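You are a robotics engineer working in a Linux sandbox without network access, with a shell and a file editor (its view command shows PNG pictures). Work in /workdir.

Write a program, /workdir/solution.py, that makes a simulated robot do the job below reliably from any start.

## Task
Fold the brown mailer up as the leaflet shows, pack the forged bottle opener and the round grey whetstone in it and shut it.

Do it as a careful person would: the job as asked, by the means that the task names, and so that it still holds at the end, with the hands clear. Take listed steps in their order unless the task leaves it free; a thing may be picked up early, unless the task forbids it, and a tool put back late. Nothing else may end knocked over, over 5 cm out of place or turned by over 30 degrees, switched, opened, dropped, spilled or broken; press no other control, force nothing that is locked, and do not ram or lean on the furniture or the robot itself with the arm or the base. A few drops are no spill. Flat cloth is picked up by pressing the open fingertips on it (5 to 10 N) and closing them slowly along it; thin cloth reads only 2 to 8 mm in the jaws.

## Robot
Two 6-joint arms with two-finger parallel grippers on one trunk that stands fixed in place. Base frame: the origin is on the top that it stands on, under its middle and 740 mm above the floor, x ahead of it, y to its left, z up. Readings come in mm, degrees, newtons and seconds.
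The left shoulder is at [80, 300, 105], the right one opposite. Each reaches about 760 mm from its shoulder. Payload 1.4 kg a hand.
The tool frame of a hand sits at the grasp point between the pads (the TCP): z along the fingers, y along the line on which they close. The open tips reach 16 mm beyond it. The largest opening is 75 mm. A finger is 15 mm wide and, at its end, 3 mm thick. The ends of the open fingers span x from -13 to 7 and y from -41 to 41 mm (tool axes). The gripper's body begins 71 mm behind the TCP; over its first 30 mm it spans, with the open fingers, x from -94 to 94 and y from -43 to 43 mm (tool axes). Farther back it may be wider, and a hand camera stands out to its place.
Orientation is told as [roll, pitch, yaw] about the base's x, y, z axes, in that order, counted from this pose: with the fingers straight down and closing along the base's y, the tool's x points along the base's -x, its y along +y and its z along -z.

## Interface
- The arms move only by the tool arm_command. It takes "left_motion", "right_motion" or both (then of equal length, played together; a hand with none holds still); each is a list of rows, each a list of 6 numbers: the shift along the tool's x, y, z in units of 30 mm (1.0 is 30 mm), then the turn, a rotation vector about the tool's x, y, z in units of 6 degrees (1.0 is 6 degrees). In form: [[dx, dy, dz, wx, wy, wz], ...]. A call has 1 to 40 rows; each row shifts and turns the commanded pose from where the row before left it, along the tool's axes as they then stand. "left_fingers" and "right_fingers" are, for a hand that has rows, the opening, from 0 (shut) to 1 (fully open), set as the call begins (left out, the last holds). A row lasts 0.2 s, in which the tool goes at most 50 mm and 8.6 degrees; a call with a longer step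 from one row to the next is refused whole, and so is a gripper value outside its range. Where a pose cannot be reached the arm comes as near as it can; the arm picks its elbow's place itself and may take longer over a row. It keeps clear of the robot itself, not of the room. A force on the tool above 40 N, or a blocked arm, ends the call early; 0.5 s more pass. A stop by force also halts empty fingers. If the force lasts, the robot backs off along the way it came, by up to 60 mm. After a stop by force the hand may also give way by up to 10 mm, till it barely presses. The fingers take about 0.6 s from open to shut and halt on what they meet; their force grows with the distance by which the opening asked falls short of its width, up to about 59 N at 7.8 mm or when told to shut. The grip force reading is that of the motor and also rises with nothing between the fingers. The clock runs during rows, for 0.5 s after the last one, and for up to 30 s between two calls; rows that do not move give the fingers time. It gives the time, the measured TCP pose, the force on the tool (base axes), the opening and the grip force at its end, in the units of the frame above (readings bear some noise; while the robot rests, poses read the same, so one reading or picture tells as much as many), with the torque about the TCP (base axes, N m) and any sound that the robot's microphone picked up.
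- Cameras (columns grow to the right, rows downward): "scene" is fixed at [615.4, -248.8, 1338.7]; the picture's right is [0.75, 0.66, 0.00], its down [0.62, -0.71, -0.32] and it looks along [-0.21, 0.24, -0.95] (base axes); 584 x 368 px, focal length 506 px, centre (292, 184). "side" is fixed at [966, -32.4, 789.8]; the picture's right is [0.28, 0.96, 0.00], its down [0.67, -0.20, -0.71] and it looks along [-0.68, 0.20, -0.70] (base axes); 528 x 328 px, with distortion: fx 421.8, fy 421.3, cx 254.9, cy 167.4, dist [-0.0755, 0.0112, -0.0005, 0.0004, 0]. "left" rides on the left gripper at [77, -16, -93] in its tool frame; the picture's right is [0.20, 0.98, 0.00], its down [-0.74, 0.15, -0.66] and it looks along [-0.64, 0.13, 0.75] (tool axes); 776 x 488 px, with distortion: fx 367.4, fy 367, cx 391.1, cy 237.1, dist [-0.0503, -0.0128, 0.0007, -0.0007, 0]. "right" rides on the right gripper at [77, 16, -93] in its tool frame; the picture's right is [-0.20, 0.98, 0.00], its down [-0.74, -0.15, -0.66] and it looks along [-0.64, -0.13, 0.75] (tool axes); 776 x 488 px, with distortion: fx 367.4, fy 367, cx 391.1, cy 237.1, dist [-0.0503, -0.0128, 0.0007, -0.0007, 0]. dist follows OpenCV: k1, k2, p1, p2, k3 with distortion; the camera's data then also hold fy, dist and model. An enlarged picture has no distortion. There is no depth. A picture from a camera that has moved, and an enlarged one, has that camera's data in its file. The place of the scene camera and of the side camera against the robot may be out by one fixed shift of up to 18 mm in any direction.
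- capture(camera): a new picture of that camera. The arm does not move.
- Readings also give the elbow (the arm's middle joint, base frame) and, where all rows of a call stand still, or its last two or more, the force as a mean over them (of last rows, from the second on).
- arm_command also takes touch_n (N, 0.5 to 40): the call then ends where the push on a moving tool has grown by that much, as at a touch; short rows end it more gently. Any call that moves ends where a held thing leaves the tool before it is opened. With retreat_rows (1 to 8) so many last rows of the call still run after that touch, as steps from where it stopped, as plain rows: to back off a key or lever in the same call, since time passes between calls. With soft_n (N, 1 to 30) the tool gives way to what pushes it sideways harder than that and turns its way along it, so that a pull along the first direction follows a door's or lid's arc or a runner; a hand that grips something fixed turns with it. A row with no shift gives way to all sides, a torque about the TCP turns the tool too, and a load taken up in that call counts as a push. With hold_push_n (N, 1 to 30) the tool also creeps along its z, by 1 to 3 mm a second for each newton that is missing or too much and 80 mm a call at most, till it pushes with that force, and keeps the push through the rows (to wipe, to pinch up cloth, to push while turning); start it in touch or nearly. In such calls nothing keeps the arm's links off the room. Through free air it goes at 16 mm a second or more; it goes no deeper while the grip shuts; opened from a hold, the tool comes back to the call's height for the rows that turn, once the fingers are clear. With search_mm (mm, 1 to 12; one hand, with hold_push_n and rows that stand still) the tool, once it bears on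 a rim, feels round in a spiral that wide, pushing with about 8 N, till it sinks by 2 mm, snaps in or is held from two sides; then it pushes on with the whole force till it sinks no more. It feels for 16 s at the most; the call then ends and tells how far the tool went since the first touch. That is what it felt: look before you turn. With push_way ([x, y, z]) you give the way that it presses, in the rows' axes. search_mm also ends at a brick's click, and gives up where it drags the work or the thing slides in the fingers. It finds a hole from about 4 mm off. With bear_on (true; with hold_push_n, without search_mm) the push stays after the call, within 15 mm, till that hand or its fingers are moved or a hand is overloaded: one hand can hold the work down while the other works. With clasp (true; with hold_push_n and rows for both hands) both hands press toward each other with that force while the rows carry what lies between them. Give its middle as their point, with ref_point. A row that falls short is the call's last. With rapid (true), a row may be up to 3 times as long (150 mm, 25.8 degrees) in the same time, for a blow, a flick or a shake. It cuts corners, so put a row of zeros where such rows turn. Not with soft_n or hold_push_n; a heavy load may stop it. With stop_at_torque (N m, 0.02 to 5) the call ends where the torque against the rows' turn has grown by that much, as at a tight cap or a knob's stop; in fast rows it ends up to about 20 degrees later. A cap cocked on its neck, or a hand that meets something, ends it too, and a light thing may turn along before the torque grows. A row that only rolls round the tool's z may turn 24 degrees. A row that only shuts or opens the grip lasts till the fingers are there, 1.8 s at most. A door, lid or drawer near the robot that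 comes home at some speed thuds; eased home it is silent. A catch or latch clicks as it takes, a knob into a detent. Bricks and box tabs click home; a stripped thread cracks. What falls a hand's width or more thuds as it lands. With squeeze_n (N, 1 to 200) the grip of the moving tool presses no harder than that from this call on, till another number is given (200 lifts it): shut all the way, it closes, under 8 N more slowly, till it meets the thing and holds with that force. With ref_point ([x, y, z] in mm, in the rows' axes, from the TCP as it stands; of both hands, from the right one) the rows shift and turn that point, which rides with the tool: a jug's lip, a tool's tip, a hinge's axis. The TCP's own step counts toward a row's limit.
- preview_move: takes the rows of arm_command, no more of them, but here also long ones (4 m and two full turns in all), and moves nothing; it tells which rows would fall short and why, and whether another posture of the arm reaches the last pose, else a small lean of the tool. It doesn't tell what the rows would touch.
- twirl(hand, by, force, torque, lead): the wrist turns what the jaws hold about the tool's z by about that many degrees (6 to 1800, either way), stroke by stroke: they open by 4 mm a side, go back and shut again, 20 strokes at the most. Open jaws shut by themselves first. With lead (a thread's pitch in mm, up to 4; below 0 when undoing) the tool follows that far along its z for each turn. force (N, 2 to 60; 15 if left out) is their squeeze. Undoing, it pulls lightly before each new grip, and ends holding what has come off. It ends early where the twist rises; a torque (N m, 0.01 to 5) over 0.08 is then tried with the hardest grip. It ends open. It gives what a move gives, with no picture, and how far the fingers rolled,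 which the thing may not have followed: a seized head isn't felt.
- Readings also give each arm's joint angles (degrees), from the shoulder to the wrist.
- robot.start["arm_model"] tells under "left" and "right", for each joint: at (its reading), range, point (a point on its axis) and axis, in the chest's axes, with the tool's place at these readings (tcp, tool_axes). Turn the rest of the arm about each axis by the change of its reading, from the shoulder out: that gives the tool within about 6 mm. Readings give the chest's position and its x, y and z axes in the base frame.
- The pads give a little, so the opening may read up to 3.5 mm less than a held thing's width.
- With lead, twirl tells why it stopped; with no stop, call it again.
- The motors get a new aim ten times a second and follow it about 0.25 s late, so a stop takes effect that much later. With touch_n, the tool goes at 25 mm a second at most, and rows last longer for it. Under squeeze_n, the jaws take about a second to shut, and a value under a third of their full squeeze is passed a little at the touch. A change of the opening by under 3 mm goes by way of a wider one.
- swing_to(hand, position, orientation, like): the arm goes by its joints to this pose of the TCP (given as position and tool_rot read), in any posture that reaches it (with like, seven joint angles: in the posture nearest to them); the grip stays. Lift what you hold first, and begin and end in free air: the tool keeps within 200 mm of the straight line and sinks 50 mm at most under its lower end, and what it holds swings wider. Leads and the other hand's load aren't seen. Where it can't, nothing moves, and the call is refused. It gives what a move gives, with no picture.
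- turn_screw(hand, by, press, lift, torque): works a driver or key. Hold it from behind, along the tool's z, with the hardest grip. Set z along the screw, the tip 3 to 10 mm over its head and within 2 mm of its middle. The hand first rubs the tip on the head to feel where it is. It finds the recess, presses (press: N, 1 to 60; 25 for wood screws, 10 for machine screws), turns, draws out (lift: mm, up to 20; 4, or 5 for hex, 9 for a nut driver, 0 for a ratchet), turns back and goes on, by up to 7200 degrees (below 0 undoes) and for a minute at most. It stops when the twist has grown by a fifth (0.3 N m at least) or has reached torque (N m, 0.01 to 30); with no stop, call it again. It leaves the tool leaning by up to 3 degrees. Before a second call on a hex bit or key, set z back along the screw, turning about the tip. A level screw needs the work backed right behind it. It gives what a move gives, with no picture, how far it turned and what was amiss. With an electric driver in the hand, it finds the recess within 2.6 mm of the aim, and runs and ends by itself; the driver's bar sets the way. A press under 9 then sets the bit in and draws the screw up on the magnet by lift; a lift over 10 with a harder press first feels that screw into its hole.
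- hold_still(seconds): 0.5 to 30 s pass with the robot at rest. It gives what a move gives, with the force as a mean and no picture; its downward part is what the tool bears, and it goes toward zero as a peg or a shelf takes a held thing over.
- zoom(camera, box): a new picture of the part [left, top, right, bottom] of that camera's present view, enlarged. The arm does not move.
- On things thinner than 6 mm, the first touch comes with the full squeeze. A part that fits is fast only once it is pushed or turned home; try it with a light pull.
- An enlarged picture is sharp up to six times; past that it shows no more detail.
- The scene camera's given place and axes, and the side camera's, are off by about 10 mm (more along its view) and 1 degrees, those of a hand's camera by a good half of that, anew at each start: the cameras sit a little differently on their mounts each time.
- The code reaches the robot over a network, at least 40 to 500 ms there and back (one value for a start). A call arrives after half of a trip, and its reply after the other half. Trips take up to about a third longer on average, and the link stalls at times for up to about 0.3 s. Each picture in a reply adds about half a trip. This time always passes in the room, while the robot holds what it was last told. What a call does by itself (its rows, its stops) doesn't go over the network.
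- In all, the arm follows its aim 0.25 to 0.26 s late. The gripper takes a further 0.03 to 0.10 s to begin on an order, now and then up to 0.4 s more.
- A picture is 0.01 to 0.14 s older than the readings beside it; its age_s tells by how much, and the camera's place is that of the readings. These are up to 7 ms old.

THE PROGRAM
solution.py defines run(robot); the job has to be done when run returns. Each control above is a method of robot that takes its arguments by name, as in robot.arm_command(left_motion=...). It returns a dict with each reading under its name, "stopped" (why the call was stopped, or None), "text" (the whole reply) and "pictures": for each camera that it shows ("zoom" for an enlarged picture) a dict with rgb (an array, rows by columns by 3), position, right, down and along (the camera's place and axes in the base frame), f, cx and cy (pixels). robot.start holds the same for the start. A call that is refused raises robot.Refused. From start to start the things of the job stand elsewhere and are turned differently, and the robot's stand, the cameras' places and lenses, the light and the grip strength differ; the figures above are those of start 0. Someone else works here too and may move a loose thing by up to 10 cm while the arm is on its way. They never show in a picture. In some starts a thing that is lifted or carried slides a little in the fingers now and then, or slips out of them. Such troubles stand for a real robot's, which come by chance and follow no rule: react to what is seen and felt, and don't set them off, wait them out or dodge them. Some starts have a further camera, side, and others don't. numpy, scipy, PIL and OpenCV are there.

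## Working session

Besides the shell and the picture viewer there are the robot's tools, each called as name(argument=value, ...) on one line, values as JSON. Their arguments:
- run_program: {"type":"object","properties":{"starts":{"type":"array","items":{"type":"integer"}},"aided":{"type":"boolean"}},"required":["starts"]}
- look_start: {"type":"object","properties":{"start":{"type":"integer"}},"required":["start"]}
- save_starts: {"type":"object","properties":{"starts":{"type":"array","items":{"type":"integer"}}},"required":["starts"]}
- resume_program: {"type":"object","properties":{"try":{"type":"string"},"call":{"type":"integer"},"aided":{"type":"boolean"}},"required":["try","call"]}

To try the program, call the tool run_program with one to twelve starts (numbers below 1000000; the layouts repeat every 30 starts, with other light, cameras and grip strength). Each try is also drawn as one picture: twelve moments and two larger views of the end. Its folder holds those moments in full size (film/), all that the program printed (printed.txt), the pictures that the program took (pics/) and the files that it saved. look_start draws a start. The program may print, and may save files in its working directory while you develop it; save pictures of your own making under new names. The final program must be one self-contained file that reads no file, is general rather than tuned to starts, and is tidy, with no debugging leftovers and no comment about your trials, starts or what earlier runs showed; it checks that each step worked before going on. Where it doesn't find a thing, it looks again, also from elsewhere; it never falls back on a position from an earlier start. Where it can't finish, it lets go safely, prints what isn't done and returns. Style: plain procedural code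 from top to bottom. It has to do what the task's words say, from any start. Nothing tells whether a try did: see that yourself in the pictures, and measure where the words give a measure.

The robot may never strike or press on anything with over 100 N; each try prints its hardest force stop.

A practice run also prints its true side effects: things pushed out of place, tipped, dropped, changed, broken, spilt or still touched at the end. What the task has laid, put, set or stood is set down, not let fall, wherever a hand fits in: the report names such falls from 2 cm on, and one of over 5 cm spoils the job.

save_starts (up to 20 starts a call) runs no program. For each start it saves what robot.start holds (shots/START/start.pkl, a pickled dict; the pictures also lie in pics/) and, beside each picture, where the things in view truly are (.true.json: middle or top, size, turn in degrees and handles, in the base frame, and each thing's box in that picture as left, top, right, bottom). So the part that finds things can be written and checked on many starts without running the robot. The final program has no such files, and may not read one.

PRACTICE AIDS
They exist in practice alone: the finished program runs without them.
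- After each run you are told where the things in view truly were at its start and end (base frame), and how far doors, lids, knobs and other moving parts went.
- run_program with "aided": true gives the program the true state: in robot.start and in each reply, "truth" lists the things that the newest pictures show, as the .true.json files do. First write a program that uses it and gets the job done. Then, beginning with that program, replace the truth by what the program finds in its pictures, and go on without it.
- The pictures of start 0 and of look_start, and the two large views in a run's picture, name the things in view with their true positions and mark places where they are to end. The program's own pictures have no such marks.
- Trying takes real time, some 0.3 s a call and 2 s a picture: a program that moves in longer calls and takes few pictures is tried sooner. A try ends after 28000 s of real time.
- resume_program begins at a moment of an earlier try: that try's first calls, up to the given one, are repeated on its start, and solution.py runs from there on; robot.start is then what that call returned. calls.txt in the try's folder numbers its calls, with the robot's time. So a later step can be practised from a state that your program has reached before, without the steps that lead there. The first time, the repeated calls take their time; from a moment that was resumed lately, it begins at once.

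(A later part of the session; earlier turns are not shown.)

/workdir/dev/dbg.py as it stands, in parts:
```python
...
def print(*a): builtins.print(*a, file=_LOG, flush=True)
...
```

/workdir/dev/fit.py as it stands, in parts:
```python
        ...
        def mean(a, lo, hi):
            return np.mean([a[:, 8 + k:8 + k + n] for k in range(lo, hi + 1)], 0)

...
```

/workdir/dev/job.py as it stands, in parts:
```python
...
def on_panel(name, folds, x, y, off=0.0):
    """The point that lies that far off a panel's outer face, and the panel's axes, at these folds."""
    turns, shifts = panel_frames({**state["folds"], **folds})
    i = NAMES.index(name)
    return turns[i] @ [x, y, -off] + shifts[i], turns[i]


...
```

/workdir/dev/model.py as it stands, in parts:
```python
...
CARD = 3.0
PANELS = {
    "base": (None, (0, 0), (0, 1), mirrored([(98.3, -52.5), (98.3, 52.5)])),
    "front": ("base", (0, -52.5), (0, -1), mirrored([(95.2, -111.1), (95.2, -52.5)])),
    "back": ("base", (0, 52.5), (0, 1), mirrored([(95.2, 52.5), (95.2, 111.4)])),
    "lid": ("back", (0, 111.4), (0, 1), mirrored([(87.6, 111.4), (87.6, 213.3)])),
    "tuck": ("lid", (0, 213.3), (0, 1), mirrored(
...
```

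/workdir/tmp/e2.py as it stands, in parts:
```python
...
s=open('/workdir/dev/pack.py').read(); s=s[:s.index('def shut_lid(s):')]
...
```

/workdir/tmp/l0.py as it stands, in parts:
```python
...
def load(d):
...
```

View /workdir/runs/080_start220/film.png

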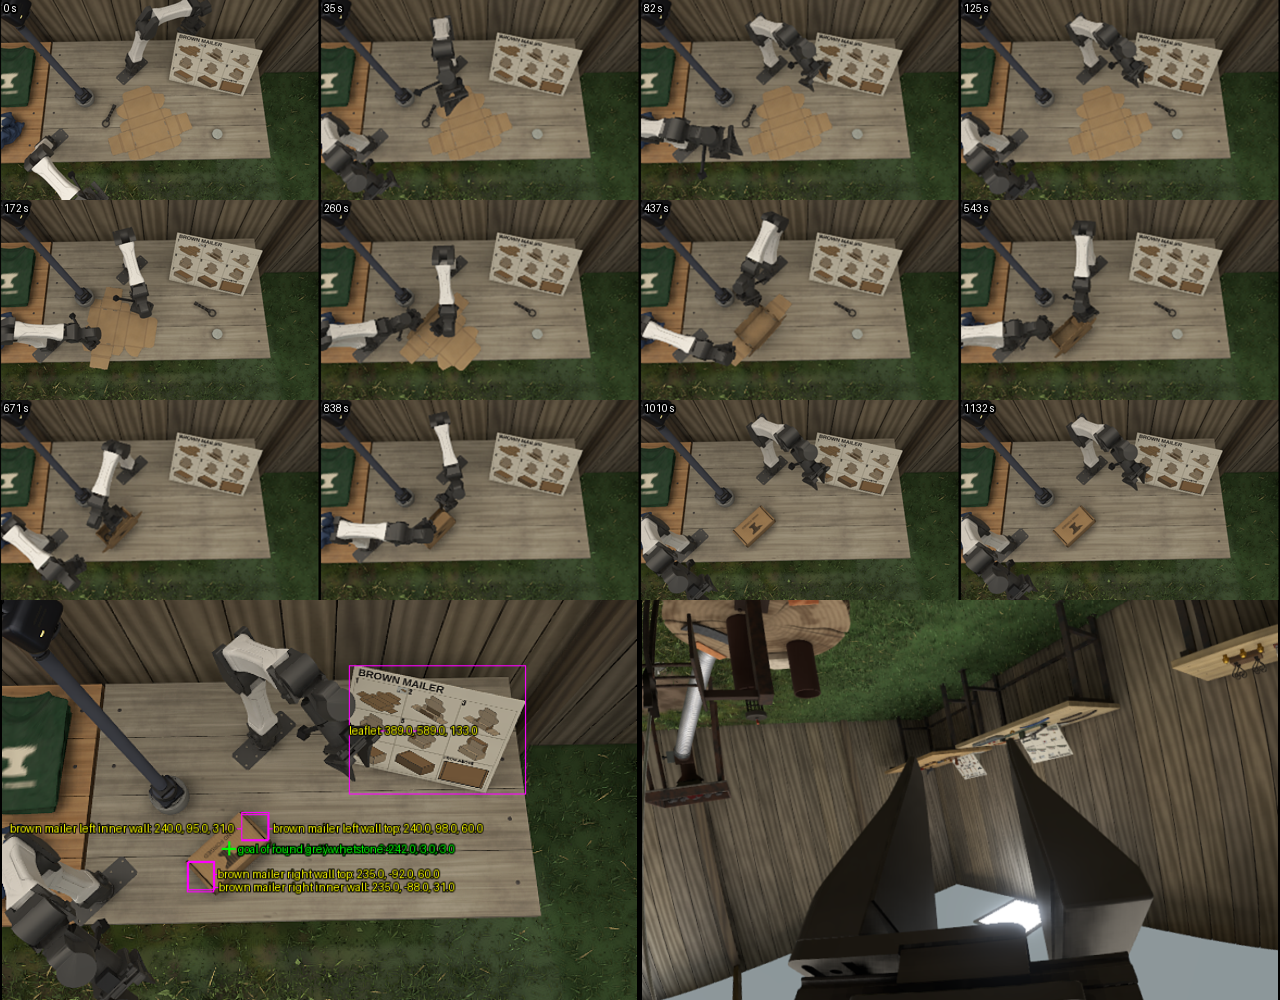

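View /workdir/runs/080_start217/film.png

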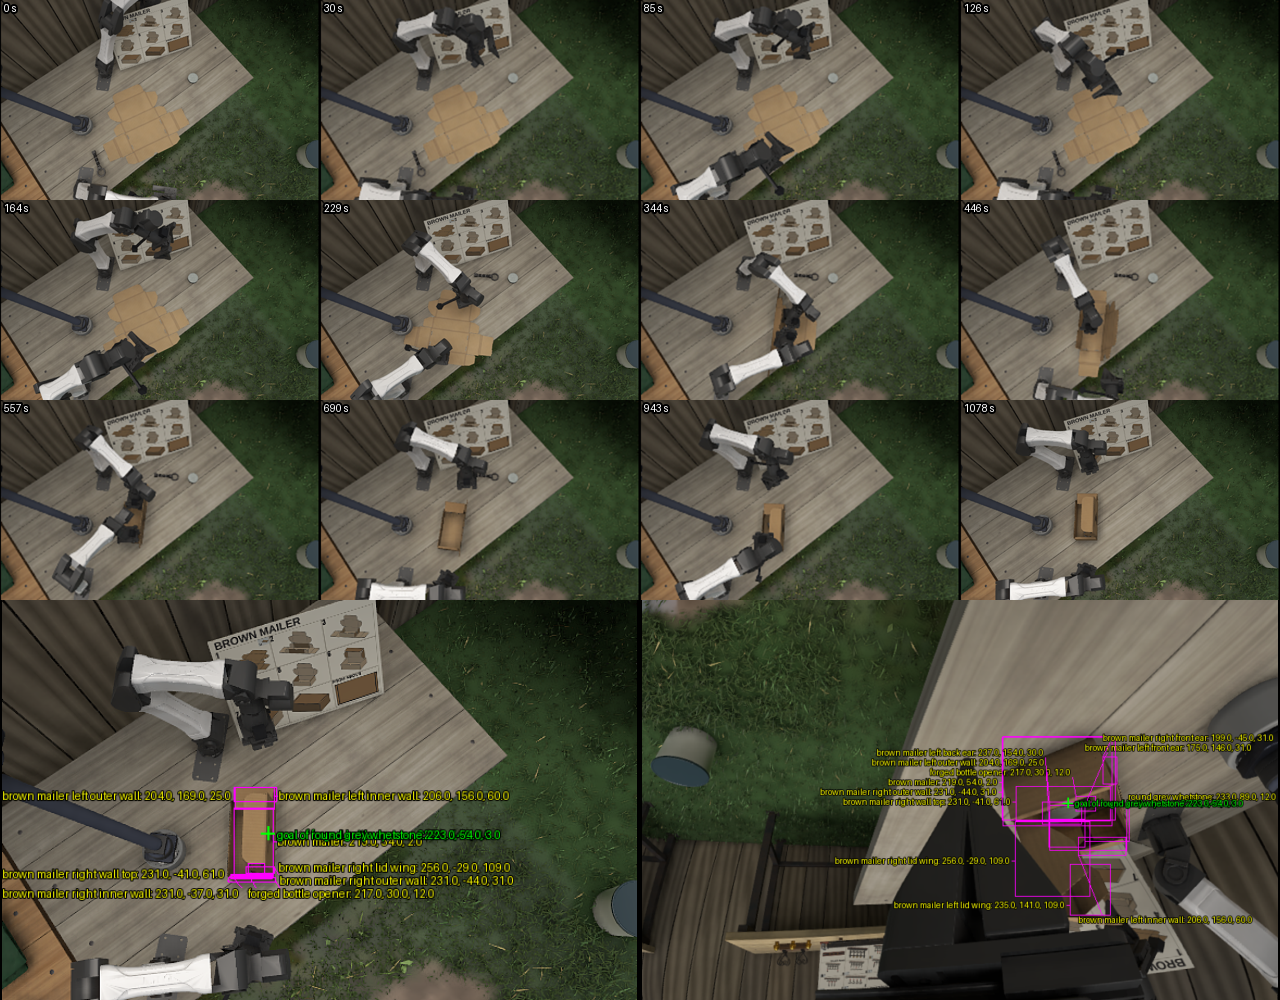

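```bash
cd /workdir; ls runs/080_start217/pics | grep png | tr '\n' ' ' | tail -c 700; echo; ls runs/080_start200/pics | grep png | tr '\n' ' '| tail -c 600; cat > tmp/sh.py <<'E'
import cv2,numpy as np,sys
run=sys.argv[1]; ims=[]
for n in sys.argv[2:]:
    p=n if '/' in n else '/workdir/runs/%s/pics/%s.png'%(run,n); i=cv2.resize(cv2.imread(p),(620,390)); cv2.putText(i,n[-14:],(5,20),0,0.6,(0,255,255),2); ims.append(i)
while len(ims)%2: ims.append(ims[0]*0)
cv2.imwrite('/workdir/tmp/v.png',np.vstack([np.hstack(ims[k:k+2]) for k in range(0,len(ims),2)]))
E
python3 tmp/sh.py 080_start220 509_left 512_right 550_left 551_right 563_left 564_right
```

```text
g 251_right.png 256_left.png 259_right.png 262_right.png 265_right.png 268_right.png 272_right.png 276_left.png 279_left.png 281_left.png 284_left.png 289_left.png 294_right.png 308_left.png 310_left.png 339_right.png 341_right.png 347_left.png 360_right.png 387_left.png 389_left.png 404_left.png 412_left.png 420_left.png 429_left.png 438_left.png 446_left.png 455_left.png 457_right.png 459_left.png 469_right.png 470_left.png 472_left.png 479_right.png 492_right.png 499_right.png 505_left.png 518_left.png 524_left.png 528_right.png 536_right.png 548_left.png 551_left.png 552_right.png 587_left.png 588_right.png 598_scene.png 600_left.png 601_right.png 603_left.png 612_left.png 613_right.png 
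ght.png 018_scene.png 019_side.png 020_scene.png 021_side.png 025_left.png 026_scene.png 030_left.png 031_scene.png 035_left.png 036_scene.png 040_left.png 041_scene.png 045_right.png 046_scene.png 050_right.png 051_scene.png 055_right.png 056_scene.png 060_right.png 061_scene.png 088_left.png 115_scene.png 141_left.png 143_left.png 248_left.png 300_right.png 320_right.png 340_right.png 358_right.png 378_scene.png 384_right.png 403_right.png 422_right.png 442_right.png 461_right.png 480_right.png 499_scene.png 505_right.png 524_right.png 543_right.png 561_right.png 580_right.png 599_right.png 
```

View /workdir/tmp/v.png

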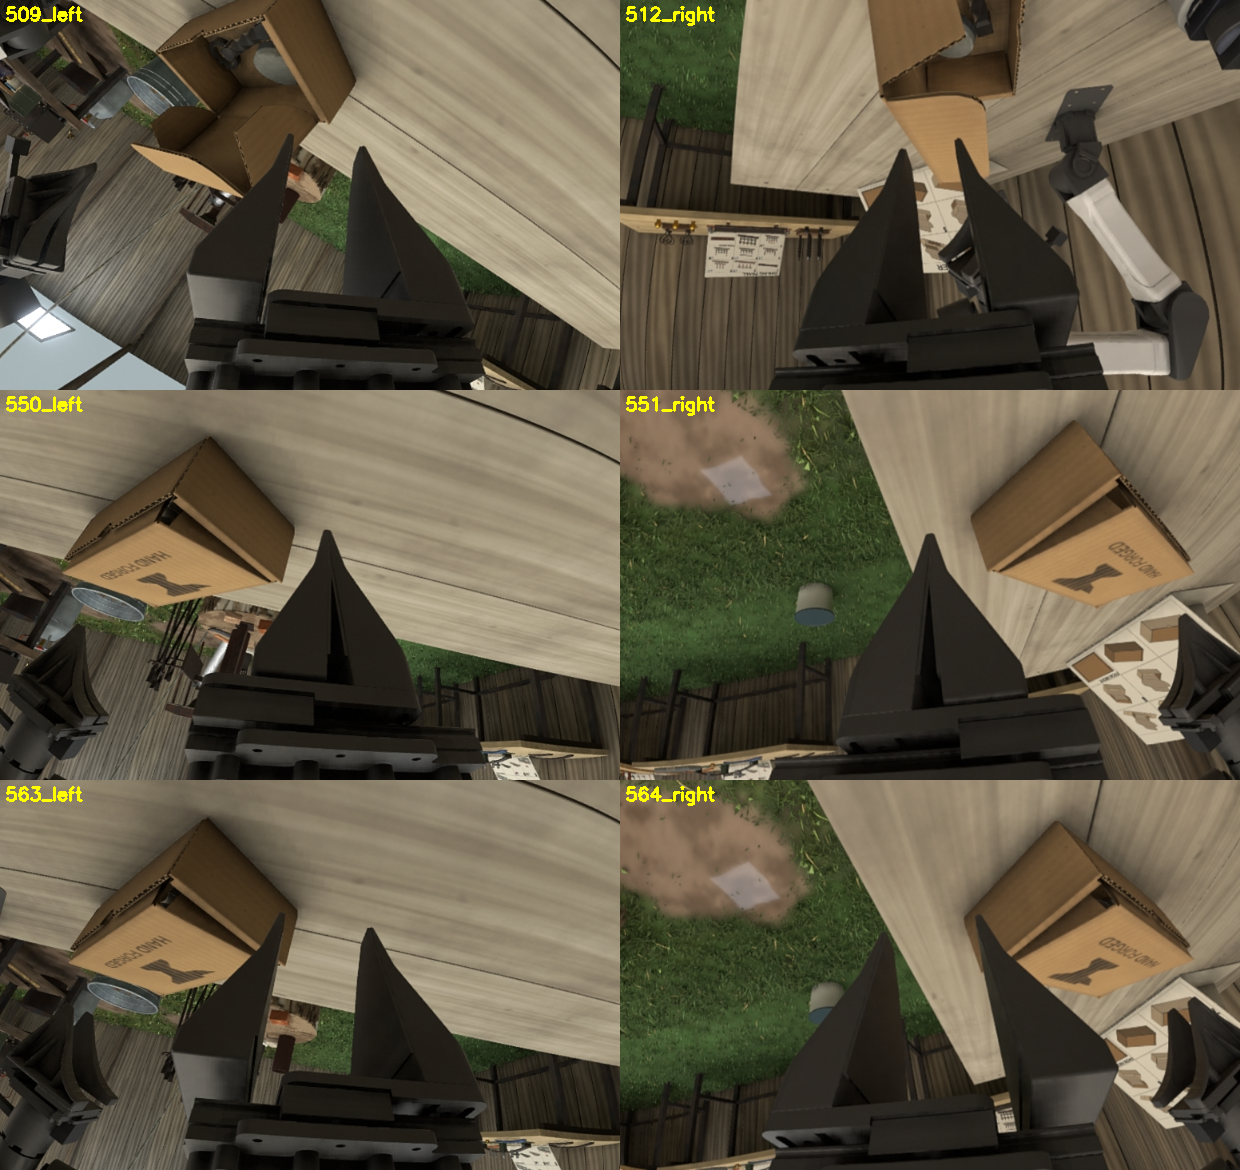

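```bash
cd /workdir; cat > tmp/q5.py <<'E'
import sys,pickle,numpy as np
for run in sys.argv[1:]:
    L=pickle.load(open('/workdir/runs/%s/log.pkl'%run,'rb')); print(run); out=[]
    for n,name,r,S in L[-34:]:
        T={t['name'].replace('brown mailer ',''):t for t in r.get('truth') or []}
        g=lambda k:'%.0f'%T[k]['now'] if k in T else '-'
        z=[T[k]['centre'][2] for k in('right lid wing','left lid wing') if k in T]
        out.append('%d %s l%s t%s f%s b%s w%s/%s z%s'%(n,name[:4],g('lid'),g('tuck flap'),g('front wall'),g('back wall'),g('right lid wing'),g('left lid wing'),'%.0f'%np.mean(z) if z else '-'))
    print(' | '.join(out[-22:]))
E
python3 tmp/q5.py 078_start182 078_start171; tail -n 12 runs/078_start182/log.txt | grep -E "look|lid [89]" | cut -c1-190; python3 tmp/sh.py x runs/078_start182/fit_540.jpg runs/078_start182/fit_541.jpg; grep -n "def look" -A32 dev/see.py; grep -n "def confirm" -A10 dev/*.py | head -14
```

```text
078_start182
520 arm_ l48 t142 f91 b91 w96/92 z78 | 521 arm_ l46 t142 f91 b91 w96/92 z79 | 522 arm_ l44 t139 f91 b91 w96/92 z82 | 523 arm_ l46 t142 f91 b91 w96/92 z80 | 524 arm_ l54 t140 f91 b91 w96/92 z72 | 525 arm_ l60 t139 f91 b91 w96/92 z66 | 526 arm_ l58 t139 f91 b91 w96/92 z68 | 527 arm_ l59 t137 f91 b91 w96/92 z67 | 528 arm_ l62 t128 f91 b91 w96/92 z64 | 529 arm_ l68 t116 f91 b91 w96/92 z58 | 530 arm_ l72 t103 f91 b91 w96/92 z54 | 531 arm_ l74 t102 f91 b91 w96/92 z53 | 532 arm_ l74 t102 f91 b91 w96/92 z53 | 533 arm_ l78 t101 f91 b91 w96/92 z49 | 534 arm_ l85 t97 f90 b91 w96/92 z43 | 535 arm_ l91 t89 f89 b91 w96/92 z37 | 536 hold l91 t88 f89 b91 w96/92 z37 | 537 arm_ l- t- f- b- w96/92 z49 | 538 arm_ l- t- f- b- w96/92 z49 | 539 hold l- t- f- b- w96/92 z49 | 540 capt l- t- f- b- w96/92 z49 | 541 capt l- t- f- b- w96/92 z49
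078_start171
464 arm_ l48 t119 f89 b91 w92/91 z77 | 465 arm_ l47 t132 f89 b91 w92/91 z79 | 466 arm_ l44 t132 f89 b91 w92/91 z81 | 467 arm_ l48 t134 f89 b91 w92/91 z78 | 468 arm_ l54 t133 f89 b91 w92/91 z72 | 469 arm_ l68 t130 f89 b91 w92/91 z59 | 470 arm_ l65 t129 f89 b91 w92/91 z61 | 471 arm_ l70 t120 f89 b91 w92/91 z56 | 472 arm_ l78 t105 f89 b91 w92/91 z49 | 473 arm_ l81 t97 f89 b91 w92/91 z46 | 474 arm_ l86 t94 f89 b91 w92/91 z42 | 475 arm_ l85 t94 f89 b91 w92/91 z42 | 476 arm_ l85 t94 f89 b91 w92/91 z42 | 477 arm_ l89 t90 f89 b91 w92/91 z38 | 478 arm_ l91 t88 f89 b91 w92/91 z37 | 479 arm_ l91 t88 f89 b91 w92/91 z37 | 480 hold l91 t88 f89 b91 w92/91 z37 | 481 arm_ l- t- f- b- w92/91 z39 | 482 arm_ l- t- f- b- w92/91 z39 | 483 hold l- t- f- b- w92/91 z39 | 484 capt l- t- f- b- w92/91 z39 | 485 capt l- t- f- b- w92/91 z39
lid 85 4 #533 t1098 R [ -5 -44  67] w70 off [-5  8  6] | box [241  -2 -88] 2.0 0 inner+=88 top+=92 outer+=90 ~be+=90 fe+=90 wing+=96 back=91 front=91 inner-=86 lid=78 top-=93 ~be-=90 ~outer-
lid 90 4 #534 t1100 R [ -5 -45  60] w70 off [-5  7  6] | box [241  -2 -88] 2.0 0 inner+=88 top+=92 outer+=90 ~be+=90 fe+=89 wing+=96 back=91 front=90 ~inner-=86 lid=85 top-=93 ~be-=90 ~outer
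lid 90 8 #535 t1101 R [ -4 -46  55] w70 off [-4  6  0] | box [241  -2 -88] 2.0 0 inner+=88 top+=92 outer+=90 ~be+=90 fe+=89 wing+=96 back=91 front=89 ~inner-=86 lid=91 top-=93 ~be-=90 ~outer
   look left 540 good 483 0.75 chg [ 0.8  0.3 -1.4  4.3 20.3  2. ] box [235.9   0.5 -86.1] dq [-0.8 -0.8 -0.2  3.9  1.  -2.2] lid=85(0)
   look right 541 good 495 0.79 chg [-0.1 -0.7  1.3  1.9 13.6  3. ] box [228.5   0.6 -87.6] dq [ 1.1 -0.2 -0.2  3.1  3.7  5.2] lid=85(0)
86:def look(hand, loose=None, reaches=(24, 12, 6, 4, 3), share=0.35):
87-    """Fits the mailer in a hand's picture; corrects the box's place, the arm's offsets and the loose folds."""
88-    pic = tool_view(hand)
89-    block, q = finger_mask(pic, width(hand)), joints_now(hand)
90-    own = slice(3, 9) if hand == "left" else slice(9, 15)
91-    change = np.abs(q - state["looked"][hand]).max()
92-    state["spread"][own, own] += np.eye(6) * (0.1 + 0.01 * min(change, 60)) ** 2
93-    state["looked"][hand] = q
94-    tip, axes = hand_pose(hand)
95-    slope, frame = np.zeros((6, 15)), box_frame()[1]
96-    arm = jacobian(hand, q + offsets(hand), TIP)
97-    slope[:3, own], slope[3:, own] = frame.T @ arm[3:], frame.T @ arm[:3]
98-    slope[3:, :2], slope[2, 2], slope[3:, 2] = -frame.T[:, :2], -1, -np.radians(np.cross(UP, tip))
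99-    expected = slope @ state["spread"] @ slope.T
100-    sd = np.sqrt(np.diag(expected))
101-    fit = fit_view(moved(pic, axes, tip - axes @ TIP, np.zeros(3)), state["folds"], loose or {},
102-                   2 * sd[:3] + 0.5, 2 * sd[3:] + 1.5, tip, reaches, block)
103-    if fit is None or fit["good"] < 40 or fit["share"] < share:
104-        return None
105-    noise = np.repeat((0.1, 0.2) if hand in state["calibrated"] else (1.5, 12), 3)
106-    gain = state["spread"] @ slope.T @ np.linalg.inv(expected + fit["cover"][:6, :6] + np.diag(noise ** 2))
107-    state["belief"] += gain @ fit["change"][:6]
108-    state["spread"] = (np.eye(15) - gain @ slope) @ state["spread"]
109-    state["folds"] = fit["folds"]
110-    return fit
111-
112-
113-def see(hand, loose=None):
114-    """Looks; where the mailer isn't as expected, looks again with more doubt."""
115-    fit = look(hand, loose)
116-    if fit is None:
117-        doubt(15, 5)
118-        fit = look(hand, {name: 2 * spread for name, spread in (loose or {}).items()}, WIDE)
dev/see.py:123:def confirm(hand, name, least, loose):
dev/see.py-124-    """Checks that a panel stays folded at least that far."""
dev/see.py-125-    see(hand, {**loose, name: UNSURE})
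dev/see.py-126-    if fold(name) < least:
dev/see.py-127-        raise Stuck("the %s panel stands at only %.0f degrees" % (name.rstrip("+-"), fold(name)))
dev/see.py-128-
dev/see.py-129-
dev/see.py-130-def begin(robot):
dev/see.py-131-    state.update(robot=robot, reply=robot.start, belief=np.zeros(15), folds={}, calibrated=set(), locked=set(), things={}, carrying=None, clicks=0,
dev/see.py-132-                 spread=np.diag([15.0, 15, 2] + [0.7, 1, 1, 2.5, 2.5, 2.5] * 2) ** 2)
dev/see.py-133-    state["shift"] = {camera: np.zeros(3) for camera in ("scene", "side") if camera in robot.start["pictures"]}
```

View /workdir/tmp/v.png

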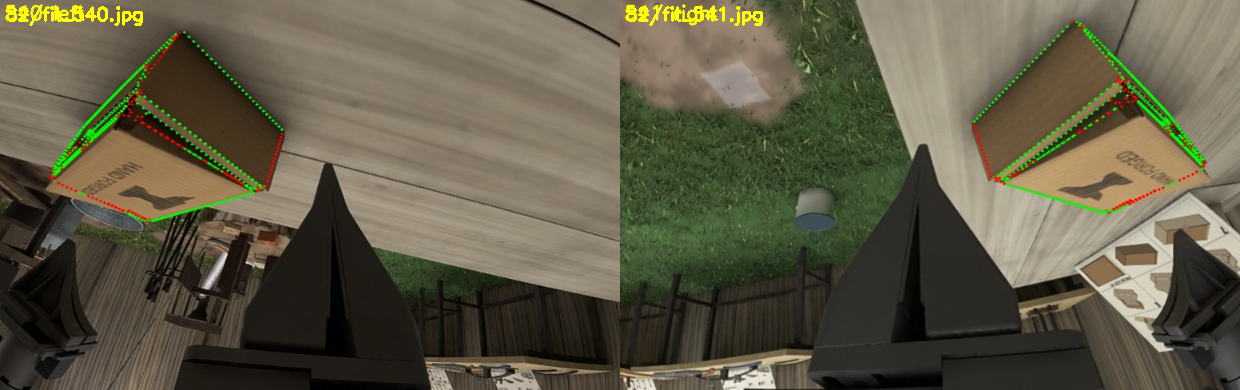

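```bash
cd /workdir; cat > tmp/q6.py <<'E'
import sys,pickle,glob,re,numpy as np
rows=[]
for d in sorted(glob.glob('/workdir/runs/07[0-8]_*')+glob.glob('/workdir/runs/06[89]_*')):
    try:
        txt=open(d+'/log.txt').read()
        if 'DONE shut the lid' not in txt: continue
        L=pickle.load(open(d+'/log.pkl','rb'))
    except Exception: continue
    n0=int(re.findall(r'MARK s17 (\d+)',txt)[-1]); tk=[]; z=None; pre=0; w=None
    for n,name,r,S in L:
        T={t['name'].replace('brown mailer ',''):t for t in r.get('truth') or []}
        if 'tuck flap' in T and n<=n0: pre=max(pre,T['tuck flap']['now']); rest=T['tuck flap']['now']
        if n>n0 and 'tuck flap' in T and 'lid' in T: tk.append((T['lid']['now'],T['tuck flap']['now'],r.get('right_width',0)))
        if 'right lid wing' in T: z=T['right lid wing']['centre'][2]; w=[T[k]['now'] for k in('right lid wing','left lid wing') if k in T]
    tk=np.array(tk); i=tk[:,1].argmax(); e=np.argmax((tk[:,0]>63)&(np.arange(len(tk))>i))
    j=[k for k in range(len(tk)) if tk[k,1]>85][:6]
    rows.append((tk[i,1],'%s pre %.0f rest %.0f max %.0f@%.0f entry %.0f@%.0f z %.0f w %s | %s | %s'%(d[-12:].replace('_start',':'),pre,rest,tk[i,1],tk[i,0],tk[e,1],tk[e,0],z,'/'.join('%.0f'%x for x in w),' '.join('%.0f:%.0f'%(tk[k,2],tk[k,1]) for k in j[:5]),' '.join(re.findall(r'lid=(\d+)\(',txt)[-2:]))))
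for r in sorted(rows): print(r[1])
E
python3 tmp/q6.py
```

```text
070:133 pre 116 rest 68 max 116@54 entry 116@64 z 39 w 99/91 | 22:85 22:85 51:97 42:105 35:116 | 89 90
078:180 pre 125 rest 73 max 116@54 entry 102@76 z 39 w 94/91 | 22:91 22:91 22:91 22:86 49:86 | 91 85
/070:97 pre 130 rest 76 max 117@59 entry 108@70 z 39 w 94/91 | 41:95 36:104 29:116 32:117 33:114 | 87 87
070:125 pre 129 rest 76 max 122@57 entry 118@65 z 37 w 93/93 | 22:88 23:106 23:111 23:106 22:98 | 91 91
/070:69 pre 130 rest 76 max 124@54 entry 116@77 z 37 w 91/90 | 22:88 22:92 22:93 22:92 22:88 | 89 85
074:148 pre 129 rest 75 max 126@60 entry 121@73 z 39 w 92/91 | 22:85 22:89 22:90 22:88 22:85 | 87 87
070:121 pre 128 rest 74 max 127@52 entry 117@75 z 39 w 97/92 | 22:90 22:91 22:92 22:88 51:91 | 89 91
074:141 pre 131 rest 77 max 127@52 entry 122@72 z 39 w 90/92 | 22:91 22:97 22:95 22:92 22:85 | 89 90
074:146 pre 132 rest 77 max 128@55 entry 128@63 z 39 w 94/93 | 22:98 22:98 22:96 22:95 22:91 | 89 89
078:174 pre 129 rest 75 max 128@50 entry 122@72 z 37 w 91/91 | 22:88 22:89 22:90 22:88 50:94 | 91 90
078:172 pre 132 rest 78 max 128@51 entry 120@73 z 39 w 92/94 | 22:91 22:99 22:98 22:93 22:86 | 88 88
078:177 pre 128 rest 75 max 128@53 entry 125@71 z 37 w 93/92 | 22:90 22:91 22:92 22:89 59:86 | 91 90
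078:192 pre 129 rest 76 max 129@48 entry 122@73 z 39 w 90/91 | 22:88 22:89 22:89 22:89 52:92 | 88 92
070:138 pre 132 rest 77 max 129@52 entry 124@71 z 39 w 92/96 | 22:91 22:98 22:97 22:96 22:90 | 89 89
068:112 pre 135 rest 79 max 130@59 entry 129@68 z 41 w 93/91 | 22:86 22:110 23:113 22:111 22:104 | 87 88
078:196 pre 129 rest 75 max 130@50 entry 125@71 z 39 w 91/92 | 22:92 22:96 22:95 22:88 51:91 | 89 89
068:119 pre 127 rest 74 max 131@66 entry 126@68 z 37 w 90/93 | 22:87 22:90 22:90 22:86 49:93 | 90 90
070:120 pre 131 rest 77 max 132@58 entry 130@68 z 41 w 93/92 | 22:96 22:97 22:94 22:90 50:91 | 86 86
074:166 pre 130 rest 76 max 132@56 entry 129@68 z 39 w 93/92 | 22:87 22:91 22:91 22:88 58:86 | 88 89
068:104 pre 132 rest 77 max 133@50 entry 128@68 z 40 w 92/94 | 22:97 22:100 22:100 22:93 22:90 | 87 85
/068:99 pre 131 rest 76 max 134@49 entry 130@68 z 38 w 92/92 | 22:90 22:92 22:95 22:92 22:85 | 89 89
068:101 pre 131 rest 77 max 134@49 entry 129@69 z 40 w 94/93 | 22:91 22:95 22:96 22:92 22:88 | 87 88
070:128 pre 133 rest 78 max 134@52 entry 128@70 z 40 w 93/90 | 22:97 22:98 22:96 22:94 22:90 | 87 87
074:165 pre 132 rest 77 max 134@60 entry 131@67 z 38 w 94/91 | 22:98 22:100 22:100 23:97 22:93 | 88 89
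078:171 pre 132 rest 78 max 134@48 entry 130@68 z 39 w 92/91 | 22:90 22:90 22:91 22:90 22:88 | 90 90
074:169 pre 128 rest 75 max 134@48 entry 134@64 z 41 w 90/91 | 22:91 22:90 22:87 22:87 49:91 | 87 87
068:107 pre 131 rest 76 max 136@49 entry 133@66 z 40 w 91/91 | 22:89 22:89 22:89 22:88 49:95 | 87 87
070:123 pre 133 rest 78 max 136@52 entry 133@66 z 42 w 89/91 | 22:96 22:100 22:95 22:93 22:89 | 86 86
070:130 pre 133 rest 78 max 142@44 entry 122@68 z 45 w 92/95 | 22:97 22:100 22:97 22:92 22:87 | 83 90
078:182 pre 141 rest 83 max 142@48 entry 116@68 z 49 w 96/92 | 22:93 22:115 22:117 23:115 23:108 | 85 85
```

```bash
cd /workdir; cat > tmp/q7.py <<'E'
exec(open('/workdir/dev/clear.py').read())
print([ (k,np.array(v[-1]).round(0).tolist() if 0 else '') for k,v in list(PANELS.items())[:0]])
import re; print(re.findall(r'.*"tuck".*',open('/workdir/dev/model.py').read()))
for L in (259,264):
  for phi in (95,100,105,110,115,120,125):
    F={'front':88,'back':90}; top=on_panel('front',F,0,-111,-CARD)[0]
    for lid in np.arange(40,90,.5):
        p=on_panel('tuck',{**F,'lid':lid,'tuck':phi},0,L,0)[0]
        if p[2]<top[2]: print(L,phi,lid,(p-top).round(1)[1],end=' | '); break
  print(top)
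E
python3 tmp/q7.py; cat > tmp/q8.py <<'E'
import sys,pickle,re,numpy as np
for run in '070_start133 078_start180 070_start97 070_start125 078_start174 070_start123 070_start130'.split():
    d='/workdir/runs/'+run; L=pickle.load(open(d+'/log.pkl','rb')); n0=int(re.findall(r'wide #(\d+)',open(d+'/log.txt').read())[-1]); o=[]
    for n,name,r,S in L:
        T={t['name'].replace('brown mailer ',''):t for t in r.get('truth') or []}
        if n0<=n<n0+15 and 'tuck flap' in T and 'lid' in T: o.append('w%.0f %.0f/%.0f'%(r.get('right_width',0),T['lid']['now'],T['tuck flap']['now']))
    print(run[-3:],' | '.join(o))
E
python3 tmp/q8.py
```

```text
[]
['    "tuck": ("lid", (0, 213.3), (0, 1), mirrored(']
259 95 66.0 -3.8 | 259 100 65.0 -0.1 | 259 105 64.5 3.8 | 259 110 64.0 7.7 | 259 115 64.0 11.7 | 259 120 64.0 15.6 | 259 125 64.0 19.6 | [  0. -53.  60.]
264 95 63.5 -5.6 | 264 100 62.5 -1.5 | 264 105 62.0 2.7 | 264 110 61.0 7.0 | 264 115 61.0 11.4 | 264 120 60.5 15.8 | 264 125 60.5 20.2 | [  0. -53.  60.]
133 w72 48/69 | w58 52/82 | w51 50/97 | w42 53/105 | w35 54/116 | w34 53/116 | w33 56/116 | w31 64/116 | w31 76/112 | w31 80/108 | w36 83/96 | w45 85/95 | w52 85/94 | w60 86/93 | w70 87/93
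180 w71 48/73 | w58 50/80 | w49 52/86 | w40 54/97 | w35 53/106 | w30 54/116 | w30 57/115 | w30 62/112 | w30 76/102 | w30 79/101 | w30 80/98 | w37 83/96 | w44 84/95 | w52 84/95 | w61 85/94
t97 w72 55/76 | w57 53/78 | w52 54/84 | w41 56/95 | w36 56/104 | w29 56/116 | w32 59/117 | w33 59/114 | w33 70/108 | w31 76/107 | w31 80/102 | w37 80/98 | w44 82/97 | w52 82/96 | w61 84/95
125 w72 60/75 | w60 58/80 | w51 60/90 | w41 60/98 | w40 60/94 | w35 59/100 | w30 57/122 | w30 60/120 | w30 65/118 | w30 79/113 | w30 81/107 | w37 84/96 | w44 84/95 | w52 85/94 | w61 86/93
174 w72 48/75 | w58 48/85 | w50 50/94 | w41 50/106 | w36 52/115 | w30 50/128 | w30 52/127 | w30 57/126 | w30 72/122 | w31 73/118 | w38 80/98 | w44 83/96 | w52 84/95 | w61 85/94 | w70 86/94
123 w72 48/78 | w57 49/85 | w51 49/95 | w43 51/105 | w39 50/113 | w36 52/120 | w29 52/134 | w28 52/136 | w33 51/131 | w30 62/134 | w31 66/133 | w32 63/132 | w39 66/127 | w45 73/114 | w52 80/98
130 w72 49/78 | w57 48/90 | w49 48/101 | w43 48/113 | w35 48/126 | w28 44/141 | w29 44/142 | w30 49/139 | w31 60/139 | w32 58/138 | w39 63/131 | w45 68/122 | w52 74/105 | w61 78/100 | w70 78/99
```

```bash
cd /workdir; python3 tmp/sh.py 080_start217 341_right 347_left 360_right 387_left 389_left 404_left; sed -n '296,352p' runs/080_start217/calls.txt | awk '{printf "%s %s %s|", $1,$2,substr($4,1,4)}'; sed -n '/^def fit_view/,$p' dev/fit.py; grep -n "UNSURE\s*[,=]" dev/see.py dev/fit.py dev/model.py | head -3
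```

```text
296 569.0 arm_|297 570.9 arm_|298 572.3 arm_|299 573.5 arm_|300 575.3 arm_|301 576.8 arm_|302 579.4 arm_|303 582.2 arm_|304 582.3 capt|305 585.5 arm_|306 585.6 capt|307 588.1 arm_|308 589.3 arm_|309 591.5 arm_|310 593.5 arm_|311 593.6 capt|312 596.1 arm_|313 598.5 arm_|314 601.1 arm_|315 603.1 arm_|316 604.0 arm_|317 607.0 arm_|318 608.5 arm_|319 610.4 arm_|320 611.7 arm_|321 612.9 arm_|322 614.5 arm_|323 618.1 arm_|324 618.2 capt|325 620.9 arm_|326 622.1 arm_|327 623.4 arm_|328 625.1 arm_|329 626.8 arm_|330 628.1 arm_|331 630.0 arm_|332 631.5 arm_|333 632.9 arm_|334 634.9 arm_|335 636.1 arm_|336 637.4 arm_|337 638.6 arm_|338 640.4 arm_|339 641.8 arm_|340 643.0 arm_|341 644.9 arm_|342 646.4 arm_|343 647.6 arm_|344 649.4 arm_|345 650.6 arm_|346 652.3 arm_|347 654.7 arm_|348 658.0 arm_|349 658.1 capt|350 661.3 arm_|351 661.4 capt|352 663.7 arm_|def fit_view(pic, folds, loose, turn_sd, shift_sd, about, reaches, block):
    """Fits a camera (in the box's frame) and the loose folds {name: spread} to a picture, from several guesses."""
    colour = tint(cv2.GaussianBlur(pic["rgb"], (0, 0), 0.8))
    spread = np.concatenate([np.broadcast_to(turn_sd, 3), np.broadcast_to(shift_sd, 3), list(loose.values())])
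    fits, steps = [], np.diag(spread)

    def attempt(x, reaches):
        fit = fit_edges(pic, colour, block, folds, list(loose), about, spread, x, reaches)
        fits.extend([fit] if fit else [])
        return max(fits, key=lambda fit: fit["merit"], default=None)

    best = attempt(0 * spread, reaches)
    if best is None or best["share"] < 0.8:
        for step in (steps[3], -steps[3], steps[4], -steps[4]):
            best = attempt(step, reaches)
    for i in range(6, len(spread) if best else 0):
        if spread[i] >= UNSURE:
            for angle in np.arange(0, 100, 12) - folds.get(list(loose)[i - 6], 0):
                best = attempt(np.where(steps[i], angle, best["change"]), (12, 6, 4, 3))
        elif best["share"] < 0.8:
            for step in (steps[i], -steps[i]):
                best = attempt(best["change"] + step, (12, 6, 4, 3))
    return best
dev/fit.py:5:UNSURE = 40
```

View /workdir/tmp/v.png

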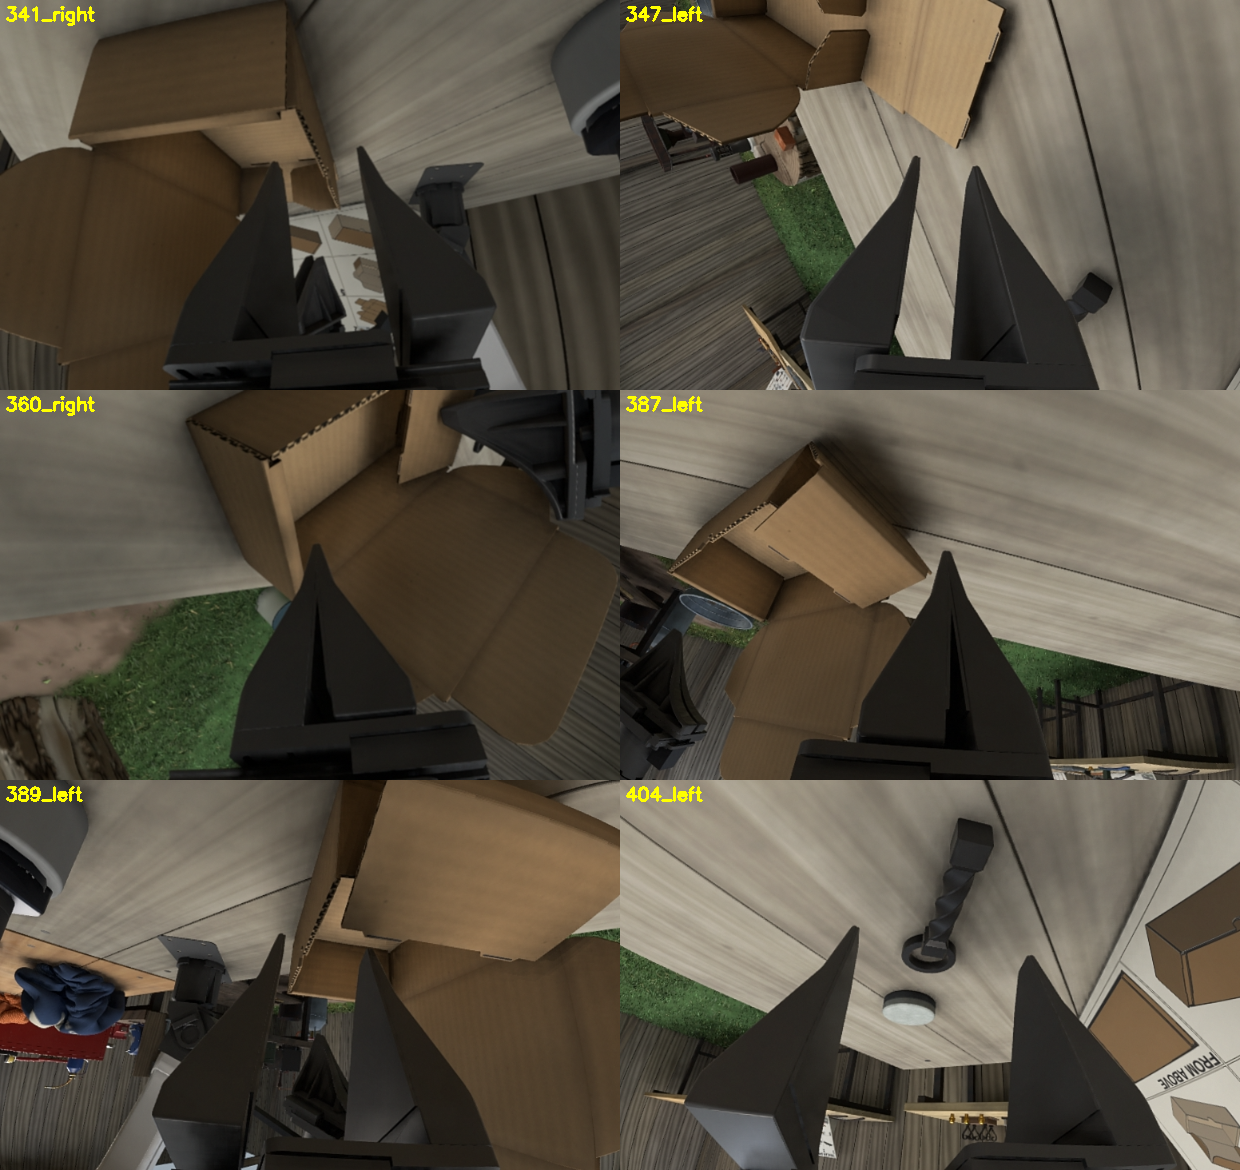

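```bash
cd /workdir; awk '{print substr($4,1,4)}' runs/080_start200/calls.txt | sed -n '52,330p' | uniq -c | awk '{printf "%s%s ",$1,$2}'; python3 - <<'E'
import cv2,numpy as np,glob
P='/workdir/runs/080_start200/'
f=[P+'pics/088_left.png',P+'pics/115_scene.png',P+'pics/141_left.png',P+'pics/248_left.png',P+'pics/300_right.png',P+'pics/378_scene.png']
ims=[cv2.resize(cv2.imread(p),(430,270)) for p in f]
cv2.imwrite('/workdir/tmp/v.png',np.vstack([np.hstack(ims[:3]),np.hstack(ims[3:])]))
E
```

```text
1arm_ 21prev 1arm_ 1capt 1arm_ 15prev 8arm_ 1capt 1arm_ 22prev 1arm_ 1capt 1arm_ 1capt 1arm_ 31prev 2arm_ 65prev 1arm_ 1capt 1arm_ 31prev 2arm_ 14prev 1arm_ 1capt 1arm_ 1prev 4arm_ 1prev 6arm_ 2prev 2arm_ 1capt 1arm_ 1prev 4arm_ 1prev 6arm_ 2prev 2arm_ 1capt 1arm_ 1prev 4arm_ 1prev 6arm_ 2prev 1arm_ 
```

View /workdir/tmp/v.png

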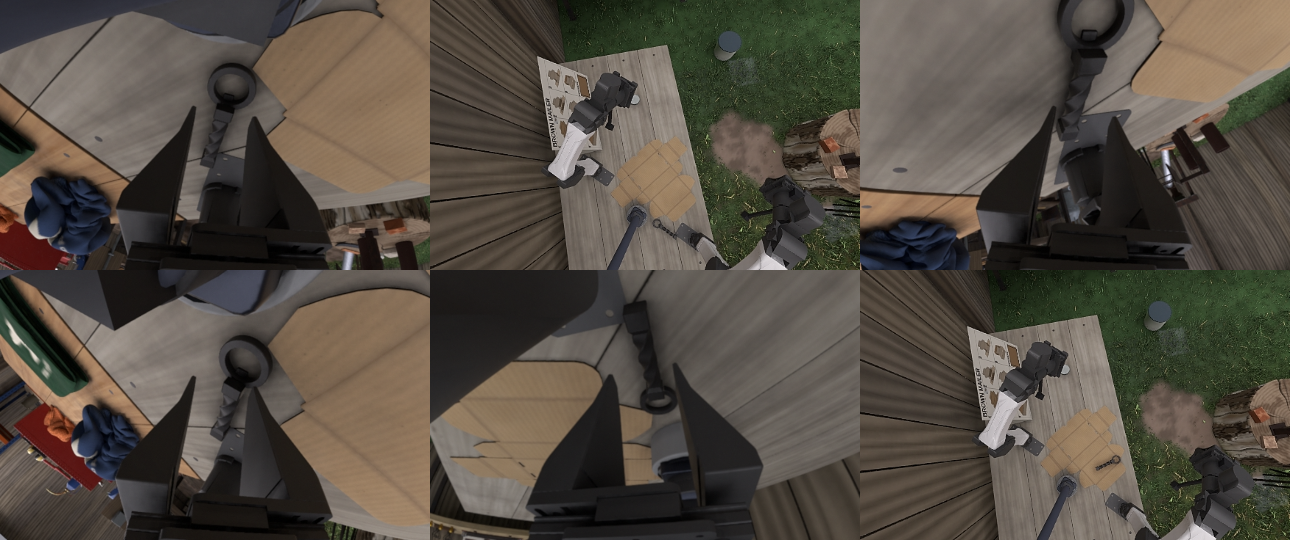

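```bash
cd /workdir; sed -n 1,84p dev/see.py | grep -v '^\s*$' | cut -c1-170 | sed -n 1,62p; sed -n '/^def fit_edges/,/^def fit_view/p' dev/fit.py | tail -14 | cut -c1-190; cat runs/080_start217/pics/387_left.json | tr -d ' \n' | cut -c1-500
```

```text
def finger_points(opening, side):
    """Corners of one finger in the tool's frame, section by section."""
    return np.array([[(x, side * (opening / 2 + y), z) for x in (x0, x1) for y in (y0, y1)] for z, x0, x1, y0, y1 in FINGER], float)
def tool_view(hand):
    """A new picture of a hand's camera, with the camera's place in the tool's frame."""
    pic = dict(call("capture", camera=hand)["pictures"][hand])
    s = SIDE[hand]
    u, _, v = np.linalg.svd([[0.2028 * s, 0.9792, 0], [-0.7390, 0.1531 * s, -0.6561], [-0.6425, 0.1331 * s, 0.7547]])
    pic["right"], pic["down"], pic["along"] = u @ v
    pic["position"] = np.array([77.3, -15.7 * s, -93.2])
    return moved(pic, *state["mount"][hand], np.zeros(3))
def find_tip(pic, opening, side):
    """The middle of the last few pixels of a fingertip that is seen against the card."""
    tip, root = project(pic, [[3, side * (opening / 2 + 1.5), 16], [3, side * (opening / 2 + 4.5), -10]])[0]
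    corner, ahead = tip.astype(int) - [60, 40], unit(tip - root)
    part = tint(cv2.GaussianBlur(pic["rgb"], (0, 0), 0.7))[corner[1]:corner[1] + 115, corner[0]:corner[0] + 120]
    warmth = cv2.GaussianBlur(part[..., 0] + part[..., 1] + part[..., 2], (0, 0), 1.0)
    level = (np.percentile(warmth, 3) + np.percentile(warmth, 60)) / 2
    blob = cv2.morphologyEx((warmth < level).astype(np.uint8), cv2.MORPH_OPEN, np.ones((5, 5), np.uint8))
    count, labels, stats, _ = cv2.connectedComponentsWithStats(blob)
    if count < 2:
        return None
    points = np.argwhere(labels == 1 + np.argmax(stats[1:, 4]))[:, ::-1]
    end = points[np.argsort(points @ ahead)[-30:]].mean(0) + corner
    size = 4
    grid = (np.stack(np.meshgrid(*[np.arange(-16 * size, 16 * size + 1) / size] * 2), -1) + end)
    bright = sample(pic["rgb"].astype(np.float32), grid) @ np.array([0.6, 0.4, 0], np.float32)
    bright = cv2.GaussianBlur(bright, (0, 0), 2.0)
    near = np.linalg.norm(grid - end + 7 * ahead, axis=-1) < 3
    dark, light = np.median(bright[near]), np.median(bright[(grid - end) @ ahead > 7])
    if light < 1.25 * dark:
        return None
    blob = cv2.morphologyEx((bright < (dark + light) / 2).astype(np.uint8), cv2.MORPH_OPEN, np.ones((13, 13), np.uint8))
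    labels = cv2.connectedComponents(blob)[1]
    points = grid[labels == np.median(labels[near])]
    return points[np.argsort(points @ ahead)[-70 * size * size:]].mean(0)
def find_mount(hand):
    """Finds how a hand's camera sits, from its open fingertips over the card."""
    state["mount"][hand] = np.eye(3), np.zeros(3)
    pic, opening = tool_view(hand), 75.0
    tips = [find_tip(pic, opening, side) for side in (-1, 1)]
    if tips[0] is None or tips[1] is None:
        return False
    marks = np.array([[TIP_MARK[0], side * (opening / 2 + TIP_MARK[1]), TIP_MARK[2]] for side in (-1, 1)])
    spread, x = np.array([0.4, 0.4, 0.4, 6, 6, 6]), np.zeros(6)
    def mount(x):
        turn = Rotation.from_rotvec(np.radians(x[:3])).as_matrix()
        return turn, x[3:] + pic["position"] - turn @ pic["position"]
    def miss(x):
        return np.r_[(project(moved(pic, *mount(x), np.zeros(3)), marks)[0] - tips).ravel() / 0.5, x / spread]
    fit = least_squares(miss, x)
    state["mount"][hand] = mount(fit.x)
    return np.sum(fit.fun ** 2) < 60
TIP_MARK = (3.3, 1.8, 15.8)
def finger_mask(pic, opening):
    """Where the hand's own fingers are in its picture."""
    mask = np.zeros(pic["rgb"].shape[:2], np.uint8)
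    for side in (-1, 1):
        sections = project(pic, finger_points(opening, side))[0]
        for a, b in zip(sections[:-1], sections[1:]):
            cv2.fillConvexPoly(mask, cv2.convexHull(np.clip(np.r_[a, b], -3000, 3000).astype(np.int32)), 1)
    mask[int(0.8 * len(mask)):] = 1
            miss = np.sum((target - now) * across, 1)
            slope = np.stack([np.sum((place(x + 0.05 * e, flat, index)[0] - now) * across, 1) / 0.05 for e in np.eye(len(x))], 1)
            noise = max(tight * reach, 1.0)
            w = weight / (1 + (miss / noise) ** 2) ** 2 / (2.5 * noise) ** 2
            info = slope.T @ (slope * w[:, None]) + np.diag(1 / spread ** 2)
            x = x + np.linalg.solve(info, slope.T @ (w * miss) - x / spread ** 2)
    cam, f = guess(x)
    good = (np.abs(miss) < 1.5) & (weight > 0.1)
    merit = good.sum() - 0.3 * (~good).sum() - 2 * np.sum((x / spread) ** 2) - 12 * np.sum(np.abs(x[6:]) > 25)
    return {"camera": cam, "folds": f, "change": x, "cover": np.linalg.inv(info), "sd": np.sqrt(np.diag(np.linalg.inv(info))), "good": int(good.sum()),
            "merit": merit, "share": good.mean(), "marks": (now, good)}


def fit_view(pic, folds, loose, turn_sd, shift_sd, about, reaches, block):
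{"position":[167.3,203.9,175.4],"right":[0.5418,0.8285,-0.1411],"down":[0.5355,-0.211,0.8177],"along":[0.6477,-0.5187,-0.5582],"f":367.4,"cx":391.1,"cy":237.1,"fy":367.0,"dist":[-0.0503,-0.0128,0.0007,-0.0007,0],"model":"radial","age_s":0.039}
```

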